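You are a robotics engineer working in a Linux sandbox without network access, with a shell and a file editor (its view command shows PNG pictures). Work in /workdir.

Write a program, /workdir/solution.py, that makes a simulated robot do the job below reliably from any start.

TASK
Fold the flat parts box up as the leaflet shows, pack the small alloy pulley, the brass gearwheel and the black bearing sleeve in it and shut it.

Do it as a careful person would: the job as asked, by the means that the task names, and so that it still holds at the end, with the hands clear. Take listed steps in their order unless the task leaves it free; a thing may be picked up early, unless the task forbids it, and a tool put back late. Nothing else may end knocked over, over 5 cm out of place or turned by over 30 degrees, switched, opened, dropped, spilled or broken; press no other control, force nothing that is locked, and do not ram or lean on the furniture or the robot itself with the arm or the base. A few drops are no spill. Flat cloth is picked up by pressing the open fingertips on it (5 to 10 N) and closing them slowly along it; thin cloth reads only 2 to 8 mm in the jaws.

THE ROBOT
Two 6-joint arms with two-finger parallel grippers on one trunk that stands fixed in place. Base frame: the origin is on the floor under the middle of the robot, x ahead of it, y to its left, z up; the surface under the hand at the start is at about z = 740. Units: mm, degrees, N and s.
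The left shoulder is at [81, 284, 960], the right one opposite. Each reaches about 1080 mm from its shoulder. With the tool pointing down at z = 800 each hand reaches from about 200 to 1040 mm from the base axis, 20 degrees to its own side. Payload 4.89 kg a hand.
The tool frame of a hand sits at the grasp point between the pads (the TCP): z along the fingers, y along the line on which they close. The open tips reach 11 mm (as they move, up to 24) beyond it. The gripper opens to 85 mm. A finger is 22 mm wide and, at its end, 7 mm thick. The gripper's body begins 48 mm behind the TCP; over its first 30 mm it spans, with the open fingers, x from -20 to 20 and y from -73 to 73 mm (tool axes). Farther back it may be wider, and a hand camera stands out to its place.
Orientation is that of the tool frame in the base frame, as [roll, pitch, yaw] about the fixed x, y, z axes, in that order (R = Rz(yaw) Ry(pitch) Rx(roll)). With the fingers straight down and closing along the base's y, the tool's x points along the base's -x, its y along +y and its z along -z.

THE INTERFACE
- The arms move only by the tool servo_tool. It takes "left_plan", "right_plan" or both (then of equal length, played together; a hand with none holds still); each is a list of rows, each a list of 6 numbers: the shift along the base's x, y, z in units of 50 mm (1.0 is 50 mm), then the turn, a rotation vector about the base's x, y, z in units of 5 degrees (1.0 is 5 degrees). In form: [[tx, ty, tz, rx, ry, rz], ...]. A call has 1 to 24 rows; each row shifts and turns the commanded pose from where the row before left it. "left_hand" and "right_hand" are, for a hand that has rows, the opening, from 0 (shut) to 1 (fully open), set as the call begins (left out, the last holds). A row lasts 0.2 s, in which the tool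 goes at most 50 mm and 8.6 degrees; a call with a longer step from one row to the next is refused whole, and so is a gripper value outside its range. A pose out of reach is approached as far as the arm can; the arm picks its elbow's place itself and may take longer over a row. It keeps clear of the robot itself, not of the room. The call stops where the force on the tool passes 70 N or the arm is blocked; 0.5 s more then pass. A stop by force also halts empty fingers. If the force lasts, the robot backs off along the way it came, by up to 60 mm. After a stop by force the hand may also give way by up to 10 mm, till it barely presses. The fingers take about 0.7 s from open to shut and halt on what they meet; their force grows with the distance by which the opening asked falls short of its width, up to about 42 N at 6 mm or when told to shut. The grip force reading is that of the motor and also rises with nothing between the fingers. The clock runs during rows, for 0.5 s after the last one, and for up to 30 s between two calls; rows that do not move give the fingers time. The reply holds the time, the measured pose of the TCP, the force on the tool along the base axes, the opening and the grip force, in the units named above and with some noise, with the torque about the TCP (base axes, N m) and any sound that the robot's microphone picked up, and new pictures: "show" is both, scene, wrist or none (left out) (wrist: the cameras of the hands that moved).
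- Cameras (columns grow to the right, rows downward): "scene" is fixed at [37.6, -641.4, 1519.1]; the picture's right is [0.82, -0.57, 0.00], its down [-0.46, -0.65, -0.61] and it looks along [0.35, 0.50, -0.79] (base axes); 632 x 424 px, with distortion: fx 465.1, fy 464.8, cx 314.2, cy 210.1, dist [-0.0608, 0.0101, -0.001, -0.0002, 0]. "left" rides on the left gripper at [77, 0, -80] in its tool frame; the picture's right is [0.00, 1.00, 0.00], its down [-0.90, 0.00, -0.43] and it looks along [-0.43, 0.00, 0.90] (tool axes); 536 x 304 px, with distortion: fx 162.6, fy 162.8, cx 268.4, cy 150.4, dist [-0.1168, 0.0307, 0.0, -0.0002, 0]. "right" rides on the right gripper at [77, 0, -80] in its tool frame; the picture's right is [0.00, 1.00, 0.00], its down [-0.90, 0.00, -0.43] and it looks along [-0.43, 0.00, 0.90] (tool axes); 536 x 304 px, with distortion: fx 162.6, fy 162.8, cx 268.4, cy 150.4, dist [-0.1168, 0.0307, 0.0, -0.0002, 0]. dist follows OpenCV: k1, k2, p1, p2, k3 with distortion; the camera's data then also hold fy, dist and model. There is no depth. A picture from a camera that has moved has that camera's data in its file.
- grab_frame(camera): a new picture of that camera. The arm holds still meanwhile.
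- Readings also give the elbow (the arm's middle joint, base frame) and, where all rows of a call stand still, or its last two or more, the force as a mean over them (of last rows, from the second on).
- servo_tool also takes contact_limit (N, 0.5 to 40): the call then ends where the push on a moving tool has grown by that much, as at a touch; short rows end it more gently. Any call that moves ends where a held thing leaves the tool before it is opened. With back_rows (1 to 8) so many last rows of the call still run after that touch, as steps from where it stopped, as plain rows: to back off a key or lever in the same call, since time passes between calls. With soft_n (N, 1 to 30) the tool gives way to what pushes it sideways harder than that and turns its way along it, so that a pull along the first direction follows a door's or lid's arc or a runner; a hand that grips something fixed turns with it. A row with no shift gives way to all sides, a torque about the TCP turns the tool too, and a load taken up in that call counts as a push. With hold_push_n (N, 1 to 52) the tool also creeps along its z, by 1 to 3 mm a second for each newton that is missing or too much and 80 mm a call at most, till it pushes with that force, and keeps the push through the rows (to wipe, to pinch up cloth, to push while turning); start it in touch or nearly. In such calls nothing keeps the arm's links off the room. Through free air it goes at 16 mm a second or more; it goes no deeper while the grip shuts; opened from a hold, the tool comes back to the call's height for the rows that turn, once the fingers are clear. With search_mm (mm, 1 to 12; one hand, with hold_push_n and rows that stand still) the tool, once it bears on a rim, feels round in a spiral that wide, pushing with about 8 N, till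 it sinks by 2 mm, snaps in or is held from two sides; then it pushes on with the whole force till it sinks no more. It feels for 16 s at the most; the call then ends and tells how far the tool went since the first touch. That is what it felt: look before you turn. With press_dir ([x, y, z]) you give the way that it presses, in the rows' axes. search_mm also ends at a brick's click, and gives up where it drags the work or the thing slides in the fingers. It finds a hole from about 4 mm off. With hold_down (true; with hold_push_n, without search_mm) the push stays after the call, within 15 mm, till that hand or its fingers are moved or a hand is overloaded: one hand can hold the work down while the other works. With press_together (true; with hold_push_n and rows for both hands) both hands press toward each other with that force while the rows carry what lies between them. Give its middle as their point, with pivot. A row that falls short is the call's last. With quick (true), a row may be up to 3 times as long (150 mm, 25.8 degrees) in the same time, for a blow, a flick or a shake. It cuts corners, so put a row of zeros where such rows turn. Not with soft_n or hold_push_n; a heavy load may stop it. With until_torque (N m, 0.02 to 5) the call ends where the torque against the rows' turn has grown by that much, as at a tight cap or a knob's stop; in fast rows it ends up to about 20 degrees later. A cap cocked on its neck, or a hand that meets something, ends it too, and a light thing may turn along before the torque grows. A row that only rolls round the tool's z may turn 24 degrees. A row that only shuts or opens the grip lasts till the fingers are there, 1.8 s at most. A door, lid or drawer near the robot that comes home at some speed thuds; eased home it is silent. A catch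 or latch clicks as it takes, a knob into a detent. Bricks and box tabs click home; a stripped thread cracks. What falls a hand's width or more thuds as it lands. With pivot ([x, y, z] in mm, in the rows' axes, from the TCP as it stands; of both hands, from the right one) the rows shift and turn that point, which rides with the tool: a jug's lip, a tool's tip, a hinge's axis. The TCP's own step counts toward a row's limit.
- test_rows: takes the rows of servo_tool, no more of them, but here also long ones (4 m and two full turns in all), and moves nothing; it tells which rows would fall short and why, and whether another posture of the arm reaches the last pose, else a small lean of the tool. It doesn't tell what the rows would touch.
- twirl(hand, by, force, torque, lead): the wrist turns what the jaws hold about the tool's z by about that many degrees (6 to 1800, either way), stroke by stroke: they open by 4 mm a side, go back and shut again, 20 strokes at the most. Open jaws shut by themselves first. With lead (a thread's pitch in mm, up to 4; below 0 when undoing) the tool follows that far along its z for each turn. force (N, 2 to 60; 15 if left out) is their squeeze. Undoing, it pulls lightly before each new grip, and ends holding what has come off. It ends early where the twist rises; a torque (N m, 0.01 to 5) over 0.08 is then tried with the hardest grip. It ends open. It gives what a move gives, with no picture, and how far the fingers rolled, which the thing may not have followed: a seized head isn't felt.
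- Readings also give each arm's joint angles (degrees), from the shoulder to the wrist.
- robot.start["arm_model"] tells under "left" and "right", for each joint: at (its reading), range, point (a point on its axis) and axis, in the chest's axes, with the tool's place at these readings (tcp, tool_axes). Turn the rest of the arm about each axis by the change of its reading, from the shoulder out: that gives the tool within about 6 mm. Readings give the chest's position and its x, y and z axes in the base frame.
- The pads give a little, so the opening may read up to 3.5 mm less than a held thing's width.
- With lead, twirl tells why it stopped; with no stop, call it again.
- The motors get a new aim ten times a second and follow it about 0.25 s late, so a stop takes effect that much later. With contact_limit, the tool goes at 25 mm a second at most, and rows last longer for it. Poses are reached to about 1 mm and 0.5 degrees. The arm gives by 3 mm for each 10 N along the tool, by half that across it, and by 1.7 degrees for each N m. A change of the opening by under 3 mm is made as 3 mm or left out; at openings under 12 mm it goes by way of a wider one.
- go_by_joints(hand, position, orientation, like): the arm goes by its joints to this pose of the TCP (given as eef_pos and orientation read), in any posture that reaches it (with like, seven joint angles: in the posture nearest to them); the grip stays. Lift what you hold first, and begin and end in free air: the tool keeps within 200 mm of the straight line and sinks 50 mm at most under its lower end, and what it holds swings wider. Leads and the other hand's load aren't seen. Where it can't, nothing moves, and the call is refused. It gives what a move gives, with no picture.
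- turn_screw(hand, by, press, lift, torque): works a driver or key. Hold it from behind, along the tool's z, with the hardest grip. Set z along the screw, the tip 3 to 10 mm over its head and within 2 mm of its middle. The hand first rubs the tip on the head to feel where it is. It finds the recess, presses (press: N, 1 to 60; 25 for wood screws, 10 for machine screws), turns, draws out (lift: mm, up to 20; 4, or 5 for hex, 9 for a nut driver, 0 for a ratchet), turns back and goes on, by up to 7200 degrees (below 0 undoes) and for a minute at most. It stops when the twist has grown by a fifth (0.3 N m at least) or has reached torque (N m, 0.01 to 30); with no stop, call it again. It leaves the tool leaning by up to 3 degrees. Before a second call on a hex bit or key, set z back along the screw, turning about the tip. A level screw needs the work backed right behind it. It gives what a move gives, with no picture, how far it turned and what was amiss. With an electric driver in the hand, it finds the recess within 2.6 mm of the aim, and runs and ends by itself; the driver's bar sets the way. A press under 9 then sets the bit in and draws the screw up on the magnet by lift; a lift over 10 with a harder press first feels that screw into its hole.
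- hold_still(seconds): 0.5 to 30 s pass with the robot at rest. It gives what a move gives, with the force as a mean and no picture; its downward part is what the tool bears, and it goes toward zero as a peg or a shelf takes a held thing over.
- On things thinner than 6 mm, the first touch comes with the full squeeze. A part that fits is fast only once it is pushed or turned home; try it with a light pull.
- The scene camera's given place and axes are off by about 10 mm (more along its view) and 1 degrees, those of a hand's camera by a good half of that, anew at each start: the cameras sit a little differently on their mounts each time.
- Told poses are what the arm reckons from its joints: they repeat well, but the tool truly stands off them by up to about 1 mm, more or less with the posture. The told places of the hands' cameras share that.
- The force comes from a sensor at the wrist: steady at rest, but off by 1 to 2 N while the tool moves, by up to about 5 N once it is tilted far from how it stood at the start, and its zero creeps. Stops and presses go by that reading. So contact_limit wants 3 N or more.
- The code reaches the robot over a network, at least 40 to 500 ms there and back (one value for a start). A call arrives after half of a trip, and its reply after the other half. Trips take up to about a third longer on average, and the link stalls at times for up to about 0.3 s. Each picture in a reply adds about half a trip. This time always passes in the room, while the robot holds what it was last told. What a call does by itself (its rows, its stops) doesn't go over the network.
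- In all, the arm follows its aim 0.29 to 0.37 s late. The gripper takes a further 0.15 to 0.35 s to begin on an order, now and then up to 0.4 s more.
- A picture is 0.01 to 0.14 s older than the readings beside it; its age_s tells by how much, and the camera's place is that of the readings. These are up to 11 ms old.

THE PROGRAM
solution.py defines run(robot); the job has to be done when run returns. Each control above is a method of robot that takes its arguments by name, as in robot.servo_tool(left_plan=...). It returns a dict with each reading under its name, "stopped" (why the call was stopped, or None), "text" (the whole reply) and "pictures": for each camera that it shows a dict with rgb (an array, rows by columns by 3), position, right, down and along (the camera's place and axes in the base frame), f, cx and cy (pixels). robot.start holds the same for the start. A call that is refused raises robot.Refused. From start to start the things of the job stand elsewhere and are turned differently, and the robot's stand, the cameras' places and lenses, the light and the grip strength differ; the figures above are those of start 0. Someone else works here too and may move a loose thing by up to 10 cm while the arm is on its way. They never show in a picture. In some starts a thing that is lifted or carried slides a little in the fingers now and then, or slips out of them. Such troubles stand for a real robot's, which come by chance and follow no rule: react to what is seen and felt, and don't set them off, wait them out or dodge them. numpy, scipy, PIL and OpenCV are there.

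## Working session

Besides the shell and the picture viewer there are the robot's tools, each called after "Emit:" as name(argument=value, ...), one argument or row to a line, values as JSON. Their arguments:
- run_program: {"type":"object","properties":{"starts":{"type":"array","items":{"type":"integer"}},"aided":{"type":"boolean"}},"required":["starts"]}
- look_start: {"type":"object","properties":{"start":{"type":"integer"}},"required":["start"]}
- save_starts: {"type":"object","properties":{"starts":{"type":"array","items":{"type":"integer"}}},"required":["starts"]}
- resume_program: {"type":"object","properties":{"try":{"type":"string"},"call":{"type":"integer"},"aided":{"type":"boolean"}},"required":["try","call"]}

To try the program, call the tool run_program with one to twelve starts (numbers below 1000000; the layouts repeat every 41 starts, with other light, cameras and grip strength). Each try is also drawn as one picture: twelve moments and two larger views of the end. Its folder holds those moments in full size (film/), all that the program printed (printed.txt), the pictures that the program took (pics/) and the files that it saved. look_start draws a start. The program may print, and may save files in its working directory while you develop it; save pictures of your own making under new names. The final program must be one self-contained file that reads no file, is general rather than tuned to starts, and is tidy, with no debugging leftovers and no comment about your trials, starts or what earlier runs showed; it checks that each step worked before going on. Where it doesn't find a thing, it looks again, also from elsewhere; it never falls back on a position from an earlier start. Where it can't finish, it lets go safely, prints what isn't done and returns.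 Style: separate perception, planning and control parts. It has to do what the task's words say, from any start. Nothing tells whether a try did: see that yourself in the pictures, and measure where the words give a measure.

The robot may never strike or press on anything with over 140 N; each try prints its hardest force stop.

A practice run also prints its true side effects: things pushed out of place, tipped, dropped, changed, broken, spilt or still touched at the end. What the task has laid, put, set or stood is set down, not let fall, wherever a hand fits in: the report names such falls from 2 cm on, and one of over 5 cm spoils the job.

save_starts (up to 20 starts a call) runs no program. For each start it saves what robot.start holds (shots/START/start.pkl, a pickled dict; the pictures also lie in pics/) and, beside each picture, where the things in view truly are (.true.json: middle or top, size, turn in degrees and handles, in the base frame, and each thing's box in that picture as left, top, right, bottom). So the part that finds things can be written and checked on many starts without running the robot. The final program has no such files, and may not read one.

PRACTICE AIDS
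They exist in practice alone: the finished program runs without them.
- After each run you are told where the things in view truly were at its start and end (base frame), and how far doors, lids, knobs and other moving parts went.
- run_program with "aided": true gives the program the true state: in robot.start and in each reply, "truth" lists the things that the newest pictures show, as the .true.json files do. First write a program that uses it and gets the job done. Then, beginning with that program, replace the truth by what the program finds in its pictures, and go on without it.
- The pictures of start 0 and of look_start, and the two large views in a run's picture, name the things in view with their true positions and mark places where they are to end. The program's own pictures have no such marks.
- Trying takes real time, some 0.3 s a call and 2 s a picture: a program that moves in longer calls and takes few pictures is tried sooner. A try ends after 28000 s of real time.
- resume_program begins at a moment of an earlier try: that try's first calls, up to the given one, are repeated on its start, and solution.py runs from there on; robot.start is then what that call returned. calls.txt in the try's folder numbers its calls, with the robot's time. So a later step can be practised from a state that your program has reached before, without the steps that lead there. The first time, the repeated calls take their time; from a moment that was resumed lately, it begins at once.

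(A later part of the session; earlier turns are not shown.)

```bash
cd /workdir && cat src/d_control.py && cat src/dev.py && cat exp/m2.py
```

```text
# ======================================================================================
# Control
# ======================================================================================

BASE = Box(x=0.0, y=0.0, yaw=0.0)       # the base frame, raised to the table
ROWS_PER_CALL = 24


class Trouble(Exception):
    """A step could not be done."""


def finger_reach(opening):
    """How far the fingertips stand out beyond the TCP."""
    return np.interp(opening, [0, 20, 42.8, 60, 72, 85.2], [24, 23.8, 22.2, 19, 15.8, 11])


def between(start, end, count):
    """`count` TCP poses from `start` (left out) to `end`."""
    (p, axes), (q, end_axes) = start, end
    swing = Rotation.from_matrix(end_axes @ axes.T).as_rotvec()
    return [(p + (q - p) * k / count, Rotation.from_rotvec(swing * k / count).as_matrix() @ axes)
            for k in range(1, count + 1)]


def interpolate(start, end, step, turn_step):
    """TCP poses from `start` (left out) to `end`, at most a step apart."""
    swing = np.degrees(Rotation.from_matrix(end[1] @ start[1].T).magnitude())
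    return between(start, end, max(1, int(np.ceil(max(np.linalg.norm(end[0] - start[0]) / step, swing / turn_step)))))


class Arm:
    """One arm. Paths place its working point: the middle of the fingertips, or one pad's tip."""

    def __init__(self, cell, name):
        self.cell, self.name = cell, name
        self.opening = min(85.0, self.gap())
        self.finger = np.zeros(3)
        self.command = self.measured()
        self.zero = np.zeros(3)

    def measured(self):
        reply = self.cell.reply
        return (np.array(reply[self.name + '_eef_pos'], float),
                Rotation.from_euler('xyz', reply[self.name + '_orientation'], degrees=True).as_matrix())

    def gap(self):
        return self.cell.reply[self.name + '_opening']

    def raw_force(self):
        reply = self.cell.reply
        return np.array(reply.get(self.name + '_mean force', reply[self.name + '_ft_force']), float)

    def force(self):
        """Force on the tool in the box frame."""
        return (self.raw_force() - self.zero) @ self.cell.box.axes

    def settle(self):
        """At rest in free air: take out the offsets of the pose and of the force sensor."""
        self.command = self.measured()
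        self.zero = self.raw_force()

    def shape(self, opening, finger=(0, 0, 0)):
        """Set the opening for the next move, and the side on which the working finger lies."""
        self.opening, self.finger = opening, np.asarray(finger, float)
        return self

    def tip_offset(self, axes, opening, frame):
        side = np.sign(axes[:, 1] @ frame.axes @ self.finger)
        return axes[:, 2] * finger_reach(opening) + axes[:, 1] * side * opening / 2

    def tip(self):
        position, axes = self.measured()
        return self.cell.box.from_base(position + self.tip_offset(axes, self.gap(), self.cell.box))

    def poses(self, path, still=0, step=45, turn_step=8, frame=None):
        frame = frame or self.cell.box
        poses = [self.command]
        for point, axes in path:
            axes = frame.axes @ axes
            end = (frame.to_base(point) - self.tip_offset(axes, self.opening, frame), axes)
            poses += interpolate(poses[-1], end, step, turn_step)
        return poses[1:] + [poses[-1]] * still

    def move(self, *path, still=0, step=45, turn_step=8, frame=None, **options):
        return self.cell.play({self: self.poses(path, still, step, turn_step, frame)}, **options)

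    def shift(self, by, still=0, step=45, **options):
        position, axes = self.command
        poses = interpolate(self.command, (position + self.cell.box.axes @ by, axes), step, 8)
        return self.cell.play({self: poses + poses[-1:] * still}, **options)

    def rise(self, height):
        """Poses that take the hand straight up and let it come to rest."""
        poses = interpolate(self.command, (self.command[0] + height * Z, self.command[1]), 30, 8)
        return poses + poses[-1:] * 2

    def grip(self, opening):
        """Move only the fingers."""
        self.opening = opening
        return self.cell.play({self: [self.command] * 5})

    def rows(self, poses):
        rows, (position, axes) = [], self.command
        for next_position, next_axes in poses:
            swing = np.degrees(Rotation.from_matrix(next_axes @ axes.T).as_rotvec())
            rows.append([float(v) for v in (*(next_position - position) / 50, *swing / 5)])
            position, axes = next_position, next_axes
        return rows

    def touch_down(self, depth=25):
        """Go down till the fingers touch; tells whether they did."""
        self.settle()
        return bool(self.shift(-depth * Z, step=3, contact_limit=3.5))

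    def hold_down(self, point, axes, force=46):
        self.shape(0).move((point + 130 * Z, axes), (point + 18 * Z, axes), still=3)
        self.bear_down(force)

    def bear_down(self, force):
        """Pin the card just below to the table, without pushing it sideways."""
        if not self.touch_down():
            raise Trouble('the hand did not meet the card that it was to hold down')
        self.shift(-force / 6 * Z, still=3)
        for _ in range(12):
            excess = self.force() - force * Z
            if np.linalg.norm(excess[:2]) < 2 and abs(excess[2]) < 3:
                return
            self.shift(np.clip(excess / vec(5, 5, 2.8), -5, 5), still=3)
        if self.force()[2] < force * 0.7:
            raise Trouble('the hand could not press the card down')


class Cell:
    """The robot with its cameras, and the box as last seen."""

    def __init__(self, robot):
        self.robot, self.reply = robot, robot.start
        self.box = BASE
        self.mounts = {}
        self.sounds = []
        self.left, self.right = Arm(self, 'left'), Arm(self, 'right')

    def take(self, reply):
        self.reply = reply
        self.sounds += re.findall(r'heard: (.*)', reply['text'])

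    def wait(self, seconds):
        self.take(self.robot.hold_still(seconds=seconds))

    def look(self, camera):
        data = self.robot.grab_frame(camera=camera)['pictures'][camera]
        return Picture(camera, data, self.mounts.get(camera))

    def play(self, paths, carrying=False, **options):
        """Play TCP poses on one arm or both; returns why that ended early (a touch, a lost part)."""
        count = max(len(poses) for poses in paths.values())
        paths = {arm: poses + poses[-1:] * (count - len(poses)) for arm, poses in paths.items()}
        done = restarts = 0
        while done < count:
            call = dict(options)
            for arm, poses in paths.items():
                call[arm.name + '_plan'] = arm.rows(poses[done:done + ROWS_PER_CALL])
                call[arm.name + '_hand'] = float(min(1, arm.opening / 85))
            self.take(self.robot.servo_tool(**call))
            stop = self.reply['stopped']
            if not stop:
                done = min(count, done + ROWS_PER_CALL)
                for arm, poses in paths.items():
                    arm.command = poses[done - 1]
                if 'out of reach' in self.reply['text']:
                    self.check_reach(paths)
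                continue
            aims = {arm: arm.command for arm in (self.left, self.right)}
            for arm in aims:
                arm.command = arm.measured()
            if 'as was asked' in stop or (carrying and 'left the tool' in stop):
                return stop
            if 'left the tool' not in stop or restarts > 8:
                raise Trouble(stop)
            # Card that gives between the fingers ends a call too, and both arms then drop their aims.
            row = re.search(r'row (\d+)', stop)
            done = min(count - 1, done + (int(row.group(1)) - 1 if row else 0))
            rest = {arm: paths[arm][done:] if arm in paths else [aims[arm]] for arm in aims}
            rest = {arm: interpolate(arm.command, poses[0], 45, 8) + poses[1:] for arm, poses in rest.items()}
            count = max(len(poses) for poses in rest.values())
            paths = {arm: poses + poses[-1:] * (count - len(poses)) for arm, poses in rest.items()}
            done, restarts = 0, restarts + 1
        return None

    def check_reach(self, arms):
        for arm in arms:
            if np.linalg.norm(arm.measured()[0] - arm.command[0]) > 25:
                arm.command = arm.measured()
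                raise Trouble(f'the {arm.name} arm cannot reach that far')


# ---- practice only
np.set_printoptions(precision=1, suppress=True, linewidth=220)
DEV = {'n': 0, 'poses': []}
def truth_line(T):
    b = T.get('flat parts box', {})
    ab = lambda n: ''.join(w[0] for w in n.split()[3:]) if len(n.split()) > 4 else n.split()[-1]
    return ' '.join('%s=%.0f' % (ab(n), t['now']) for n, t in sorted(T.items()) if 'now' in t and abs(t['now']) > 0.9) + (' @%.0f,%.0f,%.0f' % (*b['centre'][:2], wrap(b['yaw'] - 180)) if b else '')
def trace(tag, *things):
    cell = DEV['cell']; out = []
    for t in things:
        if isinstance(t, Arm): out.append('%s tip %s F %s op %.1f' % (t.name[0], t.tip(), t.force(), t.gap()))
        elif isinstance(t, Fit): out.append(' '.join('%s=%.1f' % (k, v) for k, v in t.box.items() if v != cell.box[k] or k in POSE) + ' agree %.2f n %d ' % (t.agreement, t.count) + ' '.join(str(m) for m in t.mounts.values()))
        elif isinstance(t, TableMap):
            DEV['n'] += 1; cv2.imwrite('map%d.png' % DEV['n'], np.dstack([t.to_edge > 0, t.bare, t.things]).astype(np.uint8)[::-1, ::-1] * 200)
        else: out.append(str(np.round(t, 1)) if isinstance(t, (float, np.floating)) else str(t))
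    print('%.0f' % cell.reply['time_s'], tag, *out)
    if DEV.get('truth') and tag in ('look', 'survey'): print('      TRUE', truth_line(DEV.pop('truth')))
class Spy:
    def __init__(s, robot): s.r = robot; s.start = robot.start; s.Refused = robot.Refused
    def __getattr__(s, name):
        def call(**kw):
            r = getattr(s.r, name)(**kw)
            if r.get('truth') and name == 'grab_frame': DEV['truth'] = {**DEV.get('truth', {}), **{t['name']: t for t in r['truth']}}
            extra = [l for l in r['text'].split('\n') if not l.startswith(('time_s', 'left_', 'right_', 'chest', 'left joints', 'right joints', 'pictures', 'truth')) and 'as was asked' not in l]
            if extra and name != 'grab_frame': print('   TEXT', str(extra)[:230])
            return r
        return call
_Cell = Cell
class Cell(_Cell):
    def __init__(s, robot):
        _Cell.__init__(s, Spy(robot)); DEV['cell'] = s
    def play(s, paths, **kw):
        n = max(len(p) for p in paths.values())
        for i in range(0, n):
            DEV['poses'].append((s.reply['time_s'], [s.box[k] for k in POSE], [((paths[a][min(i, len(paths[a]) - 1)] if a in paths else a.command), a.opening) for a in (s.left, s.right)]))
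        return _Cell.play(s, paths, **kw)
def dump():
    import pickle; pickle.dump(DEV['poses'], open('poses.pkl', 'wb'))
RESUME=None
def mark(cell,tag):
    cell.wait(0.5)
    print(repr(dict(step=tag,t=cell.reply['time_s'],box={k:float(v) for k,v in cell.box.items()},mounts={k:v.tolist() for k,v in cell.mounts.items()},
      arms=[(a.opening,a.command[0].tolist(),a.command[1].tolist(),a.zero.tolist()) for a in (cell.left,cell.right)])),file=open('marks.txt','a'))
def marked(f):
    def g(cell):
        global RESUME
        if RESUME and 'box' in RESUME:
            cell.box=Box(RESUME['box']); cell.mounts={k:np.array(v) for k,v in RESUME['mounts'].items()}
            for a,s in zip((cell.left,cell.right),RESUME.get('arms',[])): a.opening=s[0]; a.command=(np.array(s[1]),np.array(s[2])); a.zero=np.array(s[3])
            RESUME=None
        f(cell); mark(cell,f.__name__)
    return g
_run=run; _print=print; LOG=[]
def print(*a,**k):
    if 'file' in k: return _print(*a,**k)
    s=' '.join(map(str,a)); LOG.append(s); _print(s,file=open('log.txt','a'))
def run(robot):
    global STEPS
    if RESUME: STEPS=STEPS[[f.__name__ for f,_ in STEPS].index(RESUME['step'])+1:]
    STEPS=[(marked(f),n) for f,n in STEPS]
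    try: _run(robot)
    finally: dump(); _print('\n'.join(l[:200] for l in LOG[-3:]))
```

```bash
cd /workdir && cat src/a_model.py src/c_planning.py
```

```text
"""Fold a flat parts box as its leaflet shows, pack three machined parts in it and shut it.

Units are mm, degrees and N. The box frame has its origin on the table under the middle of the
box's floor, Y toward the front wall, X toward the side farther from the robot and Z up.
"""
import re
from collections import namedtuple

import cv2
import numpy as np
from scipy import ndimage
from scipy.optimize import least_squares
from scipy.spatial.transform import Rotation

# ======================================================================================
# Geometry and the model of the box
# ======================================================================================

X, Y, Z = np.eye(3)
TABLE_Z = 740.0
CARD = 2.9
HALF_X, HALF_Y = 91.5, 86.6     # hinges of the floor
WALL = 53.0                     # height of the walls
EAR_Y = 83.0                    # hinges of the ears, and middle of the doubled front wall
INNER_Y, INNER_END = 146.2, 197.4
LID_Y, LID_LENGTH, LID_X = -HALF_Y - WALL, 163.1, 87.0
TUCK_Y = LID_Y - LID_LENGTH
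FLAP = 44.8                     # width of the lid's wings and of its tuck
SIDES = {-1: 'near', 1: 'far'}


def vec(*values):
    return np.array(values, float)


def sin(degrees):
    return np.sin(np.radians(degrees))


def cos(degrees):
    return np.cos(np.radians(degrees))


def unit(v):
    return np.asarray(v, float) / np.linalg.norm(v)


def turn(axis, degrees):
    return Rotation.from_rotvec(unit(axis) * np.radians(degrees)).as_matrix()


def wrap(degrees):
    return (degrees + 180) % 360 - 180


Panel = namedtuple('Panel', 'parent hinge outward outline')


def make_panels():
    """The die-cut blank: each panel with its parent, a point of its hinge and its outline."""
    def both(half):
        return half + [(-x, y) for x, y in reversed(half)]

    panels = {
        'floor': Panel(None, None, None, both([(HALF_X, -HALF_Y), (HALF_X, HALF_Y)])),
        'front wall': Panel('floor', (0, HALF_Y), Y, both([(92.5, HALF_Y), (92.5, HALF_Y + WALL)])),
        'wall top': Panel('front wall', (0, HALF_Y + WALL), Y, both([(92.5, HALF_Y + WALL), (92.5, INNER_Y)])),
        'inner wall': Panel('wall top', (0, INNER_Y), Y,
                            both([(89, INNER_Y), (86, INNER_END), (66, INNER_END), (63, 200.3),
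                                  (32, 200.3), (29, INNER_END)])),
        'back wall': Panel('floor', (0, -HALF_Y), -Y, both([(90, -HALF_Y), (90, LID_Y)])),
        'lid': Panel('back wall', (0, LID_Y), -Y, both([(LID_X, LID_Y), (LID_X, TUCK_Y)])),
        'tuck': Panel('lid', (0, TUCK_Y), -Y, both([(82.5, TUCK_Y), (71.3, TUCK_Y - FLAP)])),
    }
    edge = HALF_X + WALL + 0.5
    ear = [(93, EAR_Y), (143.7, EAR_Y), (143.3, 124), (132, 143.3), (93, 143.3)]
    wing = [(0, 5), (8, 6.5), (17, 12.8), (28, 24.6), (38, 41), (FLAP, 59), (FLAP, 139.5), (0, 157)]
    for sx, side in SIDES.items():
        panels[side + ' side'] = Panel('floor', (sx * HALF_X, 0), sx * X, [
            (sx * x, y) for x, y in ((HALF_X, -EAR_Y), (edge, -EAR_Y), (edge, EAR_Y), (HALF_X, EAR_Y))])
        for sy, end in ((1, 'front'), (-1, 'back')):
            panels[f'{side} {end} ear'] = Panel(side + ' side', (0, sy * EAR_Y), sy * Y,
                                                [(sx * x, sy * y) for x, y in ear])
        panels[side + ' wing'] = Panel('lid', (sx * LID_X, 0), sx * X,
                                       [(sx * (LID_X + x), LID_Y - s) for x, s in wing])
    return panels


PANELS = make_panels()
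BACK_HINGE = vec(0, -HALF_Y, CARD / 2)


class Box(dict):
    """Where the box stands (x, y, yaw), how far it is rocked back, and the angle of each fold."""

    def __missing__(self, name):
        return 0.0

    def but(self, changes):
        return Box({**self, **changes})

    @property
    def origin(self):
        return vec(self['x'], self['y'], TABLE_Z)

    @property
    def axes(self):
        return turn(Z, self['yaw'])

    def to_base(self, points):
        return np.asarray(points, float) @ self.axes.T + self.origin

    def from_base(self, points):
        return (np.asarray(points, float) - self.origin) @ self.axes

    def placements(self):
        """For each panel the rotation and shift that take it from the flat blank to the base frame."""
        rock = turn(X, self['rock'])
        placed = {'floor': (self.axes @ rock, self.to_base(BACK_HINGE - rock @ BACK_HINGE))}
        for name, panel in PANELS.items():
            if panel.parent:
                rotation, shift = placed[panel.parent]
                fold = turn(np.cross(panel.outward, Z), self[name])
                hinge = vec(*panel.hinge, CARD / 2)
                placed[name] = (rotation @ fold, shift + rotation @ (hinge - fold @ hinge))
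        return placed


def sample_outlines(spacing=5.0):
    """Points along the panels' outlines: panel names, points, and the outline's direction there."""
    names, points, tangents = [], [], []
    for name, panel in PANELS.items():
        corners = np.array(panel.outline, float)
        for a, b in zip(corners, np.roll(corners, -1, axis=0)):
            count = max(1, round(np.linalg.norm(b - a) / spacing))
            for share in (np.arange(count) + 0.5) / count:
                names.append(name)
                points.append(vec(*(a + (b - a) * share), 0))
                tangents.append(vec(*unit(b - a), 0))
    return np.array(names), np.array(points), np.array(tangents)


def dense_outline(panel, spacing=12.0):
    corners = np.array(panel.outline, float)
    ring = np.concatenate([np.linspace(a, b, int(np.linalg.norm(b - a) / spacing) + 1, endpoint=False)
                           for a, b in zip(corners, np.roll(corners, -1, axis=0))])
    return np.column_stack([ring, np.zeros(len(ring))])


EDGE_PANEL, EDGE_POINT, EDGE_TANGENT = sample_outlines()
OUTLINES = {name: dense_outline(panel) for name, panel in PANELS.items()}


def place_points(box, panel_names, flat_points):
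    """Base-frame places of points given on the flat blank."""
    result = np.empty_like(flat_points)
    for name, (rotation, shift) in box.placements().items():
        chosen = panel_names == name
        result[chosen] = flat_points[chosen] @ rotation.T + shift
    return result


# ======================================================================================
# Planning: where the box goes, and fingertip paths as lists of (point, tool axes) in its frame
# ======================================================================================

BLANK_POINTS = np.concatenate(list(OUTLINES.values()))
HAND_ROOM = np.concatenate([BLANK_POINTS, [(165, y, 0) for y in (-20, 30, 80, 130)], [(0, 210, 0), (0, -360, 0)]])
BEST_REACH = vec(445, -260, 5)      # pose of the floor at which both arms reach all folds best


def tool(camera, lean=0.0, toward=Y):
    """Tool axes: fingers down, the hand's body leaning `toward`, its camera on the side `camera`."""
    z = -Z * cos(lean) - unit(toward) * sin(lean)
    x = unit(camera - z * np.dot(camera, z))
    return np.column_stack([x, np.cross(z, x), z])


def moved(points, poses):
    """Box-frame points in the base frame, for each of the poses (x, y, yaw)."""
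    x, y, yaw = np.asarray(poses, float).T[..., None]
    return np.stack([x + points[:, 0] * cos(yaw) - points[:, 1] * sin(yaw),
                     y + points[:, 0] * sin(yaw) + points[:, 1] * cos(yaw)], axis=-1)


def workplace_cost(table, poses):
    poses = np.asarray(poses, float)
    room = table.read(table.to_things, moved(HAND_ROOM, poses)).min(axis=1)
    support = table.read(table.to_edge, moved(BLANK_POINTS, poses)).min(axis=1)
    return (np.sum(((poses - BEST_REACH) / vec(25, 30, 6)) ** 2, axis=1)
            + (np.maximum(0, 35 - room) / 4) ** 2 + (np.maximum(0, 40 - support) / 4) ** 2)


def plan_workplace(table):
    """The pose in good reach at which the blank lies wholly on the table, with room for the hands."""
    poses = np.array([(x, y, yaw) for x in range(400, 561, 5) for y in range(-340, -179, 10)
                      for yaw in range(-10, 21, 3)], float)
    return poses[np.argmin(workplace_cost(table, poses))]


def plan_slide(table, box, goal):
    """Poses through which the blank is slid to the goal, as clear of other things as may be."""
    start = vec(*(box[name] for name in POSE))
    goal = vec(*goal[:2], start[2] + np.clip(wrap(goal[2] - start[2]), -45, 45))
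    best_cost, best = np.inf, None
    for dx in (0, -20, -50, 20):
        for dy in (0, -20, -50, -100):
            for along in (0, 0.5, 1):
                for turned in (0, 0.5, 1):
                    via = start + (goal - start) * vec(along, along, turned) + vec(dx, dy, 0)
                    poses = np.concatenate([np.linspace(start, via, 11)[1:], np.linspace(via, goal, 11)[1:]])
                    room = table.read(table.to_things, moved(BLANK_POINTS, poses)).min(axis=1)
                    length = np.linalg.norm(via[:2] - start[:2]) + np.linalg.norm(goal[:2] - via[:2])
                    cost = np.sum((np.maximum(0, 20 - room) / 5) ** 2) + length / 30 + abs(turned - along) / 10
                    if cost < best_cost:
                        best_cost, best = cost, poses
    return [Box(zip(POSE, pose)) for pose in best]


def plan_slide_grips(table, route):
    """Where the left and the right fingertip press the blank: far apart, and borne by the table."""
    poses = [[box[name] for name in POSE] for box in route]
    for point in (vec(0, -325, 0), vec(108, -245, 0), vec(50, -180, 0)):
        track = moved(point[None], poses)
        if track[..., 0].min() > 320 and table.read(table.to_edge, track).min() > 45:
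            break
    lean = np.clip((420 - track[..., 0].min()) / 5, 0, 20)
    return (vec(0, 172, 0), tool(-X)), (point, tool(-X, lean, X))


# A flap that is raised from the table: a point of its hinge, its outward direction, its length,
# the side for the hand's camera, and how far it is folded over so that it rests as wanted.
Flap = namedtuple('Flap', 'name hinge outward length camera fold_to')
SIDE_FLAPS = [Flap(SIDES[sx] + ' side', vec(sx * HALF_X, 25, 0), sx * X, 53.2, Y, 163) for sx in (-1, 1)]
INNER_FLAP = Flap('inner wall', vec(0, 142.5, 0), Y, 54.7, -X, 62)
WING_FLAPS = [Flap(SIDES[sx] + ' wing', vec(sx * LID_X, -265, 0), sx * X, 44.4, -Y, 168) for sx in (-1, 1)]
TUCK_FLAP = Flap('tuck', vec(0, TUCK_Y, 0), -Y, 44.0, -X, 120)


def flap_point(flap, out, up):
    return flap.hinge + flap.outward * out + up * Z


def lift_axes(flap):
    """Nearly upright, so that only the finger outside the flap's edge reaches the table."""
    return tool(flap.camera, 3, flap.outward)


def plan_edge_lift(flap, radius, floor, top):
    """The pad, pressed against the flap's edge, carries it up on an arc about the hinge."""
    return [(flap_point(flap, radius * cos(a), floor + (radius + 2) * sin(a)), lift_axes(flap))
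            for a in np.linspace(0, top, 14)[1:]]


def plan_fold_over(flap, offset, angles):
    """Shut fingertips push on a raised flap's outer face, the hand leaning away from the other one."""
    away = flap.camera if flap.camera[1] else -Y
    axes = tool(flap.camera, 10, away)
    aside = away * (15 if flap in SIDE_FLAPS else 4 if flap in WING_FLAPS else 0)
    path = []
    for a in angles:
        if a <= 90:
            out, up = flap.length * cos(a), max(5, CARD / 2 + flap.length * sin(a) - 12)
        else:
            out, up = (flap.length - 11.5) * cos(a), 3.4 + (flap.length - 11.5) * sin(a) - CARD / 2 * cos(a)
        path.append((flap_point(flap, out + offset + CARD / 2 * sin(a) + 4.5, up) + aside, axes))
    return path


def plan_front_ear(sx, angles):
    """Shut fingertips swing a front ear of a standing side in."""
    path = []
    for a in angles:
        along, behind = vec(-sx * sin(a), cos(a), 0), vec(sx * cos(a), sin(a), 0)
        thickness = CARD / 2 + 11 * abs(behind[1]) + 5 * abs(behind[0])
        path.append((vec(sx * HALF_X, EAR_Y, 13) + 42 * along + thickness * behind, tool(Y, 15, behind)))
    return path


def plan_back_ear(sx, angles):
    """The same for a back ear; at the near one the hand leans away from the robot's body."""
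    axes = tool(-Y, 10, -Y) if sx > 0 else tool(-Y, 21, vec(2, -1, 0))
    path = []
    for a in angles:
        along, behind = vec(-sx * sin(a), -cos(a), 0), vec(sx * cos(a), -sin(a), 0)
        thickness = CARD / 2 + 11 * abs(behind[1]) + 7 * abs(behind[0])
        path.append((vec(sx * HALF_X, -EAR_Y, 20) + 42 * along + thickness * behind, axes))
    return path


def in_midplane(points, axes):
    return [(vec(0, y, z), axes) for y, z in points]


# Shut fingertips raise the front wall by the inner wall and bend that down over the ears.
RAISE_FRONT = in_midplane([(214, 40), (208, 5), (195, 8), (180, 24), (165, 44), (141, 62), (122, 74), (95, 81),
                           (84, 81), (75, 79)], tool(-X))
BEND_INNER = in_midplane([(69, 69), (65, 58), (64, 48), (66, 40), (68, 37)], tool(-X))
LEAVE_INNER = in_midplane([(58, 50), (66, 78), (90, 115)], tool(-X))
# The jaws then straddle the sprung-back wall and close as it comes upright: (lean, height, opening).
CLOSE_ON_WALL = [(38, 35, 43), (25, 33, 35), (12, 30, 27), (0, 27, 18), (0, 25, 12)]
WALL_GRIP = vec(0, EAR_Y + 0.3, 25)
PALM_LEAN = 56                      # with this lean the gripper's palm bears on the top of the wall


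def plan_stand_wall():
    """The outer pad pushes the sprung-back front wall upright."""
    arc = [(HALF_Y + 36 * cos(a) + CARD / 2 * sin(a), CARD / 2 + 36 * sin(a) - CARD / 2 * cos(a))
           for a in (45, 55, 65, 75, 82, 87)]
    return in_midplane([(175, 100), (150, 45), (130, 27)] + arc, tool(-X, 45, Y))


def rocked(point, axes, angle):
    """A fingertip pose carried along as the box is rocked back about the floor's back hinge."""
    rock = turn(X, angle)
    return BACK_HINGE + rock @ (point - BACK_HINGE), rock @ axes


def on_lid(back_wall, lid, along, off):
    """The point `along` the lid and `off` its outer face, for the angles of the back wall and the lid."""
    slope = back_wall + lid
    hinge = BACK_HINGE + WALL * vec(0, -cos(back_wall), sin(back_wall))
    return hinge + along * vec(0, -cos(slope), sin(slope)) + off * vec(0, -sin(slope), -cos(slope))


SLOTS = [vec(-38, -14, 0), vec(38, -14, 0), vec(0, 35, 0)]
GRIP_OPENING = 70.0
CIRCLE = np.array([(cos(a), sin(a), 0) for a in range(0, 360, 15)])
WALL_TOPS = dense_outline(Panel(None, None, None, [(88, -80), (88, 79), (-88, 79), (-88, -80)]), 6) + (WALL + CARD) * Z


def obstacles(box, sightings):
    """Base-frame points on the tops of the walls and on the rims of the parts."""
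    return np.concatenate([box.to_base(WALL_TOPS)] + [seen.place + seen.part.radius * CIRCLE for seen in sightings])


def hand_room(tip, axes, opening, points):
    """Least distance from the points to the fingers and their knuckles; below zero within them."""
    x, y, z = ((points - tip) @ axes).T
    room = np.inf
    for half_x, half_y, behind in ((11, opening / 2 + 8, 0), (20, opening / 2 + 28, 40)):
        outside = np.array([np.abs(x) - half_x, np.abs(y) - half_y, z + behind])
        room = min(room, np.min(np.linalg.norm(np.maximum(outside, 0), axis=0) + np.minimum(outside.max(axis=0), 0)))
    return room


def part_tool(place, heading=0.0):
    """Base-frame tool axes over a part. Close to its own shoulder the left hand has to lean away."""
    lean = np.clip((min(350, 150 + 0.8 * place[1]) - place[0]) / 4.6, 0, 28)
    return turn(Z, heading) @ tool(-X, lean, X)


def plan_pick(target, points, box):
    """The tool axes with which the open fingers come down round a part with most room."""
    tip = target.place - (PART_HEIGHT - 4) * Z
    upright = part_tool(tip)[2, 2] < -0.999
    options = [part_tool(tip, box['yaw'] + heading) for heading in ((0, -30, 30, -60, -90) if upright else (0, -30))]
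    return max(options, key=lambda axes: min(12, hand_room(tip, axes, GRIP_OPENING, points)))


def plan_place(part, axes, packed, box):
    """A free place on the box's floor, and the tool axes (turned about the vertical only) for it."""
    points = obstacles(box, packed)
    heading = np.degrees(np.arctan2(-axes[1, 0], -axes[0, 0]))
    places = SLOTS + [vec(x, y, 0) for x in range(-48, 49, 12) for y in range(-40, 33, 12)]

    def merit(option):
        tip, turned = option
        apart = min((np.linalg.norm((seen.place - tip)[:2]) - seen.part.radius for seen in packed), default=np.inf)
        return min(5, apart - part.radius, hand_room(tip, turned, 2 * part.radius + 12, points))

    return max([(box.to_base(place + 6 * Z), turn(Z, box['yaw'] + to - heading) @ axes)
                for place in places for to in (0, -90)], key=merit)


def plan_lid_push(back_wall, lid):
    return on_lid(back_wall, lid, 120, 4 if lid == 0 else 3), tool(-X, 75 - 0.4 * lid, -Y)


def plan_tuck_push(lid, tuck, along):
    """Shut fingertips on the tuck's outer face, with the back wall upright."""
    slope = lid + tuck
    point = on_lid(90, lid, LID_LENGTH, 0) + along * vec(0, sin(slope), cos(slope))
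    return point + 3 * vec(0, -cos(slope), sin(slope)), tool(-X, 65, Y)
```

```bash
cd /workdir && cat src/b_perception.py; cat res.py lg.sh edit.py chk.py
```

```text
# ======================================================================================
# Perception
# ======================================================================================

CARD_STEP = 0.035       # least fall in greenness from the table to the card


class Picture:
    """One camera picture. `mount` corrects the camera's told place (mm) and axes (degrees)."""

    def __init__(self, camera, data, mount=None):
        self.camera = camera
        self.mount = np.zeros(6) if mount is None else mount
        self.position = np.array(data['position'], float)
        self.axes = np.array([data['right'], data['down'], data['along']], float)
        self.focal = vec(data['f'], data.get('fy', data['f']))
        self.centre = vec(data['cx'], data['cy'])
        self.distortion = np.array(data.get('dist', np.zeros(5)), float)
        self.logs = np.log(cv2.GaussianBlur(np.asarray(data['rgb'], np.float32), (0, 0), 0.8) + 6)
        self.green = self.logs @ np.float32([-0.7, 1, -0.3])
        self.red = self.logs[..., 0] - self.logs[..., 2]
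        self.light = self.logs.mean(axis=2)
        self.fingertip_row = int(self.centre[1] + 0.14 * self.focal[1])
        self.lit = ndimage.minimum_filter(self.light, 3) > np.percentile(self.light, 75) - 1.45
        self.table_green = self.typical_table_green()

    def project(self, points, mount=None):
        mount = self.mount if mount is None else mount
        local = (np.asarray(points, float) - self.position) @ self.axes.T - mount[:3]
        local = local @ Rotation.from_rotvec(np.radians(mount[3:])).as_matrix()
        depth = np.maximum(local[..., 2], 1.0)
        x, y = np.clip(local[..., 0] / depth, -3, 3), np.clip(local[..., 1] / depth, -3, 3)
        k1, k2, p1, p2, k3 = self.distortion
        r2 = x * x + y * y
        gain = 1 + r2 * (k1 + r2 * (k2 + r2 * k3))
        bent = np.stack([x * gain + 2 * p1 * x * y + p2 * (r2 + 2 * x * x),
                         y * gain + 2 * p2 * x * y + p1 * (r2 + 2 * y * y)], axis=-1)
        return bent * self.focal + self.centre

    @staticmethod
    def sample(image, pixels):
        """Values of an image at pixel positions (a grid of them); NaN outside the picture."""
        pixels = np.float32(pixels)
        return cv2.remap(np.float32(image), pixels[..., 0], pixels[..., 1], cv2.INTER_LINEAR,
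                         borderMode=cv2.BORDER_CONSTANT, borderValue=(np.nan,) * 4)

    def typical_table_green(self):
        """Greenness of the lit table: the greener of the two big classes in front of the robot."""
        pixels = self.project(table_grid((250, 800), (-750, 550), 8))
        values = self.sample(np.where(self.lit, self.green, np.nan), pixels)
        values = values[np.isfinite(values)]
        if len(values) < 50:
            values = self.green[self.lit]
        level = np.percentile(values, 80)
        for _ in range(4):
            level = np.median(values[values > level - CARD_STEP])
        return float(level)

    def card_votes(self):
        """+1 where the picture shows card, -1 where it shows the table, 0 where it is too dark."""
        return np.clip((self.table_green - 0.045 - self.green) / 0.03, -1, 1) * self.lit

    def silhouette(self, box, panels=PANELS, scale=2):
        mask = np.zeros((self.green.shape[0] * scale, self.green.shape[1] * scale), np.uint8)
        placed = box.placements()
        for name in panels:
            rotation, shift = placed[name]
            for height in (0, CARD / 2, CARD):
                pixels = self.project((OUTLINES[name] + height * Z) @ rotation.T + shift)
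                cv2.fillPoly(mask, [np.int32(((pixels + 0.5) * scale - 0.5) * 8)], 1, shift=3)
        return cv2.resize(np.float32(mask), self.green.shape[::-1], interpolation=cv2.INTER_AREA)


def table_grid(x_range, y_range, cell, height=0.0):
    """Base-frame points of a level grid, indexed [x, y]."""
    xs, ys = np.meshgrid(np.arange(*x_range, cell), np.arange(*y_range, cell), indexing='ij')
    return np.stack([xs, ys, np.full(xs.shape, TABLE_Z + height)], axis=-1)


MAP_X, MAP_Y, MAP_CELL = (60, 1000), (-900, 760), 4


def find_blank(pictures):
    """Rough pose of the flat blank anywhere on the table, or None."""
    grid = table_grid(MAP_X, MAP_Y, MAP_CELL)
    views = np.array([p.sample(p.card_votes(), p.project(grid)) for p in pictures])
    votes = np.float32(np.nansum(views, axis=0) / np.maximum(1, np.nansum(np.abs(views), axis=0)))
    half, middle = 82, vec(0, -74, 0)
    best_score, best = 0.4, None
    for yaw in range(-180, 180, 4):
        shape = np.zeros((2 * half + 1,) * 2, np.uint8)
        for outline in OUTLINES.values():
            cells = (outline - middle) @ turn(Z, yaw).T / MAP_CELL + half
            cv2.fillPoly(shape, [np.int32(np.round(cells[:, [1, 0]]))], 1)
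        inside = np.float32(shape - cv2.erode(shape, np.ones((13, 13), np.uint8)))
        outside = np.float32(cv2.dilate(shape, np.ones((13, 13), np.uint8)) - shape)
        kernel = (inside / inside.sum() + shape / shape.sum() - 2 * outside / outside.sum()) / 4
        scores = cv2.filter2D(votes, -1, np.float32(kernel), borderType=cv2.BORDER_CONSTANT)
        cell = np.unravel_index(np.argmax(scores), scores.shape)
        if scores[cell] > best_score:
            x, y, _ = grid[cell] - turn(Z, yaw) @ middle
            best_score, best = scores[cell], Box(x=x, y=y, yaw=yaw)
    return best


Edges = namedtuple('Edges', 'panels points normals pixels expected')


def match_edges(picture, box, reach):
    """Look within `reach` pixels of the model's silhouette for steps from card to table."""
    mask = picture.silhouette(box)
    under, over, ahead = (picture.project(place_points(box, EDGE_PANEL, EDGE_POINT + offset))
                          for offset in (0, CARD * Z, EDGE_TANGENT))
    normals = (ahead - under)[:, ::-1] * vec(1, -1)
    normals /= np.linalg.norm(normals, axis=1, keepdims=True) + 1e-9

    def profile(image, start, offsets):
        return picture.sample(image, start[:, None] + normals[:, None] * np.asarray(offsets)[:, None])

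    either = profile(mask, (under + over) / 2, (-4, 4))
    normals[either[:, 1] > either[:, 0]] *= -1
    top_outermost = np.sum((over - under) * normals, axis=1) > 0
    start = np.where(top_outermost[:, None], over, under)
    cover = profile(mask, start, (-4, -2, 1.3, 2.5, 4))
    expected = (cover[:, :2] > 0.9).all(axis=1) & (cover[:, 2:] < 0.3).all(axis=1)
    expected &= (profile(picture.lit, start, (-4, -2, 0, 2, 4)) > 0.5).all(axis=1)

    offsets = np.arange(-reach - 3, reach + 3.1, 0.5)
    green = profile(np.where(picture.lit, picture.green, np.nan), start, offsets)
    means = np.lib.stride_tricks.sliding_window_view(green, 5, axis=1).mean(axis=2)
    inner, outer = means[:, :-6], means[:, 6:]
    step = np.where((inner < picture.table_green - 0.035) & (outer > picture.table_green - 0.045),
                    np.minimum(outer - inner, 1), 0)
    step = np.nan_to_num(step)
    peak = np.clip(np.argmax(step, axis=1), 1, step.shape[1] - 2)
    rows = np.arange(len(peak))
    before, at, after = (step[rows, peak + k] for k in (-1, 0, 1))
    fine = np.clip((before - after) / np.minimum(before - 2 * at + after, -1e-9) / 2, -0.5, 0.5)
    found = expected & (at > CARD_STEP)
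    pixels = start + normals * (offsets[peak + 5] + fine * 0.5)[:, None]
    points = EDGE_POINT + np.outer(top_outermost, CARD * Z)
    return Edges(EDGE_PANEL[found], points[found], normals[found], pixels[found], int(expected.sum()))


Fit = namedtuple('Fit', 'box mounts agreement count')
POSE = ('x', 'y', 'yaw')


def fit_box(pictures, guess, free=POSE, calibrate=False, reaches=(10, 6, 3, 2)):
    """Fit the named values of the box, and if asked the cameras' mounts, to the card's silhouette.

    The agreement is the lowest share, over the pictures, of expected edge points that were found.
    """
    cameras = sorted({p.camera for p in pictures}) if calibrate else []
    start = np.concatenate([[guess[name] for name in free], np.zeros(6 * len(cameras))])
    spread = np.concatenate([np.full(len(free), 15.0), np.tile([4, 4, 6, 0.5, 0.5, 0.5], len(cameras))])

    def unpack(values):
        mounts = {c: values[len(free) + 6 * i:][:6] for i, c in enumerate(cameras)}
        return guess.but(dict(zip(free, values))), mounts

    def misses(values, matches):
        box, mounts = unpack(values)
        return [np.sum((p.project(place_points(box, e.panels, e.points), mounts.get(p.camera)) - e.pixels)
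                       * e.normals, axis=1) for p, e in zip(pictures, matches)]

    values = start
    for reach in reaches:
        box, mounts = unpack(values)
        for picture in pictures:
            picture.mount = mounts.get(picture.camera, picture.mount)
        matches = [match_edges(p, box, reach) for p in pictures]
        values = least_squares(lambda v: np.concatenate(misses(v, matches) + [(v - start) / spread]),
                               values, loss='cauchy', f_scale=reach / 4, max_nfev=12).x
    box, mounts = unpack(values)
    for picture in pictures:
        picture.mount = mounts.get(picture.camera, picture.mount)
    hits = [int(np.sum(np.abs(m) < 1.2)) for m in misses(values, matches)]
    shares = [h / e.expected for h, e in zip(hits, matches) if e.expected >= 25]
    return Fit(box, mounts, min(shares, default=0.0), sum(hits))


def scan_fold(pictures, box, names, angles):
    """The angle of a fold (`names` share it) whose silhouette covers the most card and least table."""
    scores = [sum(float(np.sum(p.silhouette(box.but(dict.fromkeys(names, a))) * p.card_votes()))
                  for p in pictures) for a in angles]
    good = np.asarray(angles)[np.array(scores) > max(scores) - 4]
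    return float(good[np.argmin(np.abs(good - box[names[0]]))])


class TableMap:
    """How far each place is from anything that stands on the table, and from the table's edge."""

    def __init__(self, pictures, blank):
        grid = table_grid(MAP_X, MAP_Y, MAP_CELL)
        views = np.ma.masked_invalid([p.sample(np.where(p.lit, p.green - p.table_green, np.nan), p.project(grid))
                                      for p in pictures])
        green = ndimage.median_filter(np.ma.median(views, axis=0).filled(-1), 3)
        labels, _ = ndimage.label(ndimage.binary_opening(green > -0.028, iterations=2))
        sizes = np.bincount(labels.ravel())
        self.bare = (labels > 0) & (sizes[labels] > 0.15 * sizes[1:].max(initial=1))
        top = np.zeros(green.shape, np.uint8)
        if self.bare.any():
            cv2.fillConvexPoly(top, cv2.convexHull(cv2.findNonZero(np.uint8(self.bare))), 1)
        covered = np.zeros_like(top)
        for outline in OUTLINES.values():
            cv2.fillPoly(covered, [np.int32(np.round(self.cells(blank.to_base(outline))[:, ::-1]))], 1)
        covered = ndimage.binary_dilation(covered, iterations=2)
        inland = ndimage.binary_erosion(top, iterations=4)
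        self.things = ndimage.binary_opening(inland & ~self.bare & ~covered, iterations=2)
        self.to_things = MAP_CELL * (ndimage.distance_transform_edt(~self.things)
                                     - ndimage.distance_transform_edt(self.things))
        self.to_edge = MAP_CELL * (ndimage.distance_transform_edt(top) - ndimage.distance_transform_edt(1 - top))

    @staticmethod
    def cells(points):
        return (points[..., :2] - vec(MAP_X[0], MAP_Y[0])) / MAP_CELL

    def read(self, field, points):
        return ndimage.map_coordinates(field, np.moveaxis(self.cells(points), -1, 0), order=1, mode='nearest')



Part = namedtuple('Part', 'name radius bore')
PARTS = [Part('small alloy pulley', 26, 5), Part('brass gearwheel', 22.5, 5.5), Part('black bearing sleeve', 22, 15)]
PART_HEIGHT = 17.0
PART_CELL = 1.5
Sighting = namedtuple('Sighting', 'part place score')


def edge_directions(picture, grid):
    """At each grid point the colour edge's direction (as a doubled angle) times its certainty."""
    layers = np.dstack([picture.light, 3 * picture.green, picture.red])
    layers[picture.fingertip_row:] = np.nan
    from_above = cv2.GaussianBlur(picture.sample(layers, picture.project(grid)), (7, 7), 1.8 / PART_CELL)
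    along_x, along_y = np.gradient(from_above, PART_CELL, axis=(0, 1))
    slopes = np.nan_to_num(np.sum((along_x + 1j * along_y) ** 2, axis=2))
    return slopes / (np.abs(slopes) + 0.013 ** 2)


def circle_scores(directions, radius, sectors=6):
    """How well, and how evenly all round, the edges follow a circle about each grid point."""
    span = np.arange(-int(radius / PART_CELL) - 4, int(radius / PART_CELL) + 5) * PART_CELL
    offsets = span[:, None] + 1j * span[None, :]
    ring = np.exp(-0.5 * ((np.abs(offsets) - radius) / 1.4) ** 2)
    sector = np.floor(np.angle(offsets) / (2 * np.pi) * sectors) % sectors
    scores = []
    for k in range(sectors):
        kernel = ring * (sector == k) / ring[sector == k].sum() * np.exp(2j * np.angle(offsets))
        scores.append(sum(cv2.filter2D(np.float32(take(directions)), -1, np.float32(take(kernel)))
                          for take in (np.real, np.imag)))
    return np.mean(scores, axis=0) - 0.8 * np.std(scores, axis=0)


def is_shadow(picture, part, place):
    """A round shadow can pass for a ring with a wide bore, but it has the hue of what lies around it."""
    def hue(radii):
        angles = np.arange(0, 360, 15)
        points = place + np.multiply.outer(radii, np.column_stack([cos(angles), sin(angles), 0 * angles]))
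        return np.nanmedian(picture.sample(np.dstack([picture.green, picture.red]), picture.project(points)), (0, 1))

    greener, redder = hue(np.linspace(part.bore + 2, part.radius - 2, 3)) - hue(part.radius + vec(8, 12, 16))
    return part.bore > 10 and greener > -0.008 and abs(redder) < 0.15


def find_parts(picture, x_range, y_range, floor=0.0):
    """The parts in a stretch of the table, told by the circles of their rims and bores."""
    grid = table_grid(x_range, y_range, PART_CELL, floor + PART_HEIGHT)
    directions = edge_directions(picture, grid)
    circles = np.array([[circle_scores(directions, r) for r in (part.radius, part.bore)] for part in PARTS])
    scores = (circles.mean(axis=1) + circles.min(axis=1)) / 2
    sightings = []
    while scores.max() > 0.42 and len(sightings) < len(PARTS):
        kind, *cell = np.unravel_index(np.argmax(scores), scores.shape)
        place = grid[tuple(cell)]
        if not is_shadow(picture, PARTS[kind], place):
            sightings.append(Sighting(PARTS[kind], place, float(scores.max())))
        scores[:, np.linalg.norm(grid - place, axis=2) < 36] = 0
    return sorted(sightings, key=lambda seen: PARTS.index(seen.part))

import sys,glob,os,re
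d=glob.glob('/workdir/runs/%s*'%sys.argv[1])[0]
for l in open(d+'/marks.txt'):
    if l.startswith('=='):
        m=re.match(r'== (\S+) (\S+) (\{.*?\}) (\{.*\})',l); r=dict(step=m[1],t=float(m[2]),box=eval(m[3]),mounts=eval(m[4]))
    else: r=eval(l)
    if r['step']==sys.argv[2]: break
else: sys.exit('no mark')
c=[l.split() for l in open(d+'/calls.txt') if 'hold_still' in l]
print(os.path.basename(d),min(c,key=lambda w:abs(float(w[1])-r['t'])))
open('/workdir/exp/_r.py','w').write(open('/workdir/exp/m2.py').read()+'\nRESUME=%r\n'%r+(open(sys.argv[3]).read() if len(sys.argv)>3 else ''))
os.system('/workdir/build.sh exp/_r.py')
#!/bin/bash
# lg.sh RUNPREFIX [from] [to]: compact log between robot times
awk -v a=${2:-0} -v b=${3:-99999} '/^[0-9]+ /{t=$1} t>=a && t<=b' /workdir/runs/$1/log.txt | sed 's/array//g; s/  */ /g; s/; the commanded pose.*//' | grep -v "TEXT \['stops so far[^']*'\]" | cut -c1-230
def sub(f,a,b):
    f='/workdir/src/'+[n for n in __import__('os').listdir('/workdir/src') if n.startswith(f)][0]
    s=open(f).read(); assert s.count(a)==1,(f,a,s.count(a)); open(f,'w').write(s.replace(a,b))
def block(f,a,b,new):
    f='/workdir/src/'+[n for n in __import__('os').listdir('/workdir/src') if n.startswith(f)][0]
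    s=open(f).read(); i=s.index(a); j=s.index(b,i+1) if b else len(s); open(f,'w').write(s[:i]+new+s[j:])
"""chk.py RUN [dx dy dyaw]: least clearances per time slice for the logged commands, with the work moved"""
import sys,glob,pickle,numpy as np,kin
from scipy.spatial.transform import Rotation as Rot
P=[]
for r in sys.argv[1].split(','): P+=pickle.load(open(glob.glob('/workdir/runs/%s*'%r)[0]+'/poses.pkl','rb'))
dx,dy,da=map(float,sys.argv[2:5]) if len(sys.argv)>4 else (0,0,0)
T=Rot.from_euler('z',da,degrees=True).as_matrix(); q={'left':None,'right':None}; last=None; rows={}
for k,(t,b,arms) in enumerate(P):
    if k%2: continue
    o=np.array([b[0],b[1],740]); C={}; v={}
    for h,((p,R),op) in zip(q,arms):
        if t>95 and np.linalg.norm(p[:2]-o[:2])<600 and p[2]<985: p=o+T@(p-o)+[dx,dy,0]; R=T@R
        qq,ok=kin.ik(h,p,R,q[h]); q[h]=qq if ok else q[h]; C[h]=kin.caps(h,qq,op)
        v[h[0]+'rng']=(kin.inrange(h,qq) if ok else -99,''); v[h[0]+'self']=(kin.gap({'w1':C[h]['w1']},{'base':C[h]['base']})[0]-40,'')
    g=kin.gap(C['left'],C['right']); v['arms']=(g[0],g[1]+'/'+g[2])
    v['low']=min((min(c[0][2],c[1][2])-c[2]-740,h[0]+n) for h in C for n,c in C[h].items() if n not in('f1','f2','base'))
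    for n,x in v.items():
        if x[0]<{'arms':22,'low':15}.get(n,12): rows.setdefault((int(t),n),[]).append(x)
print('; '.join('t%d %s %.0f %s'%(t,n,*min(x)) for (t,n),x in sorted(rows.items())))
```

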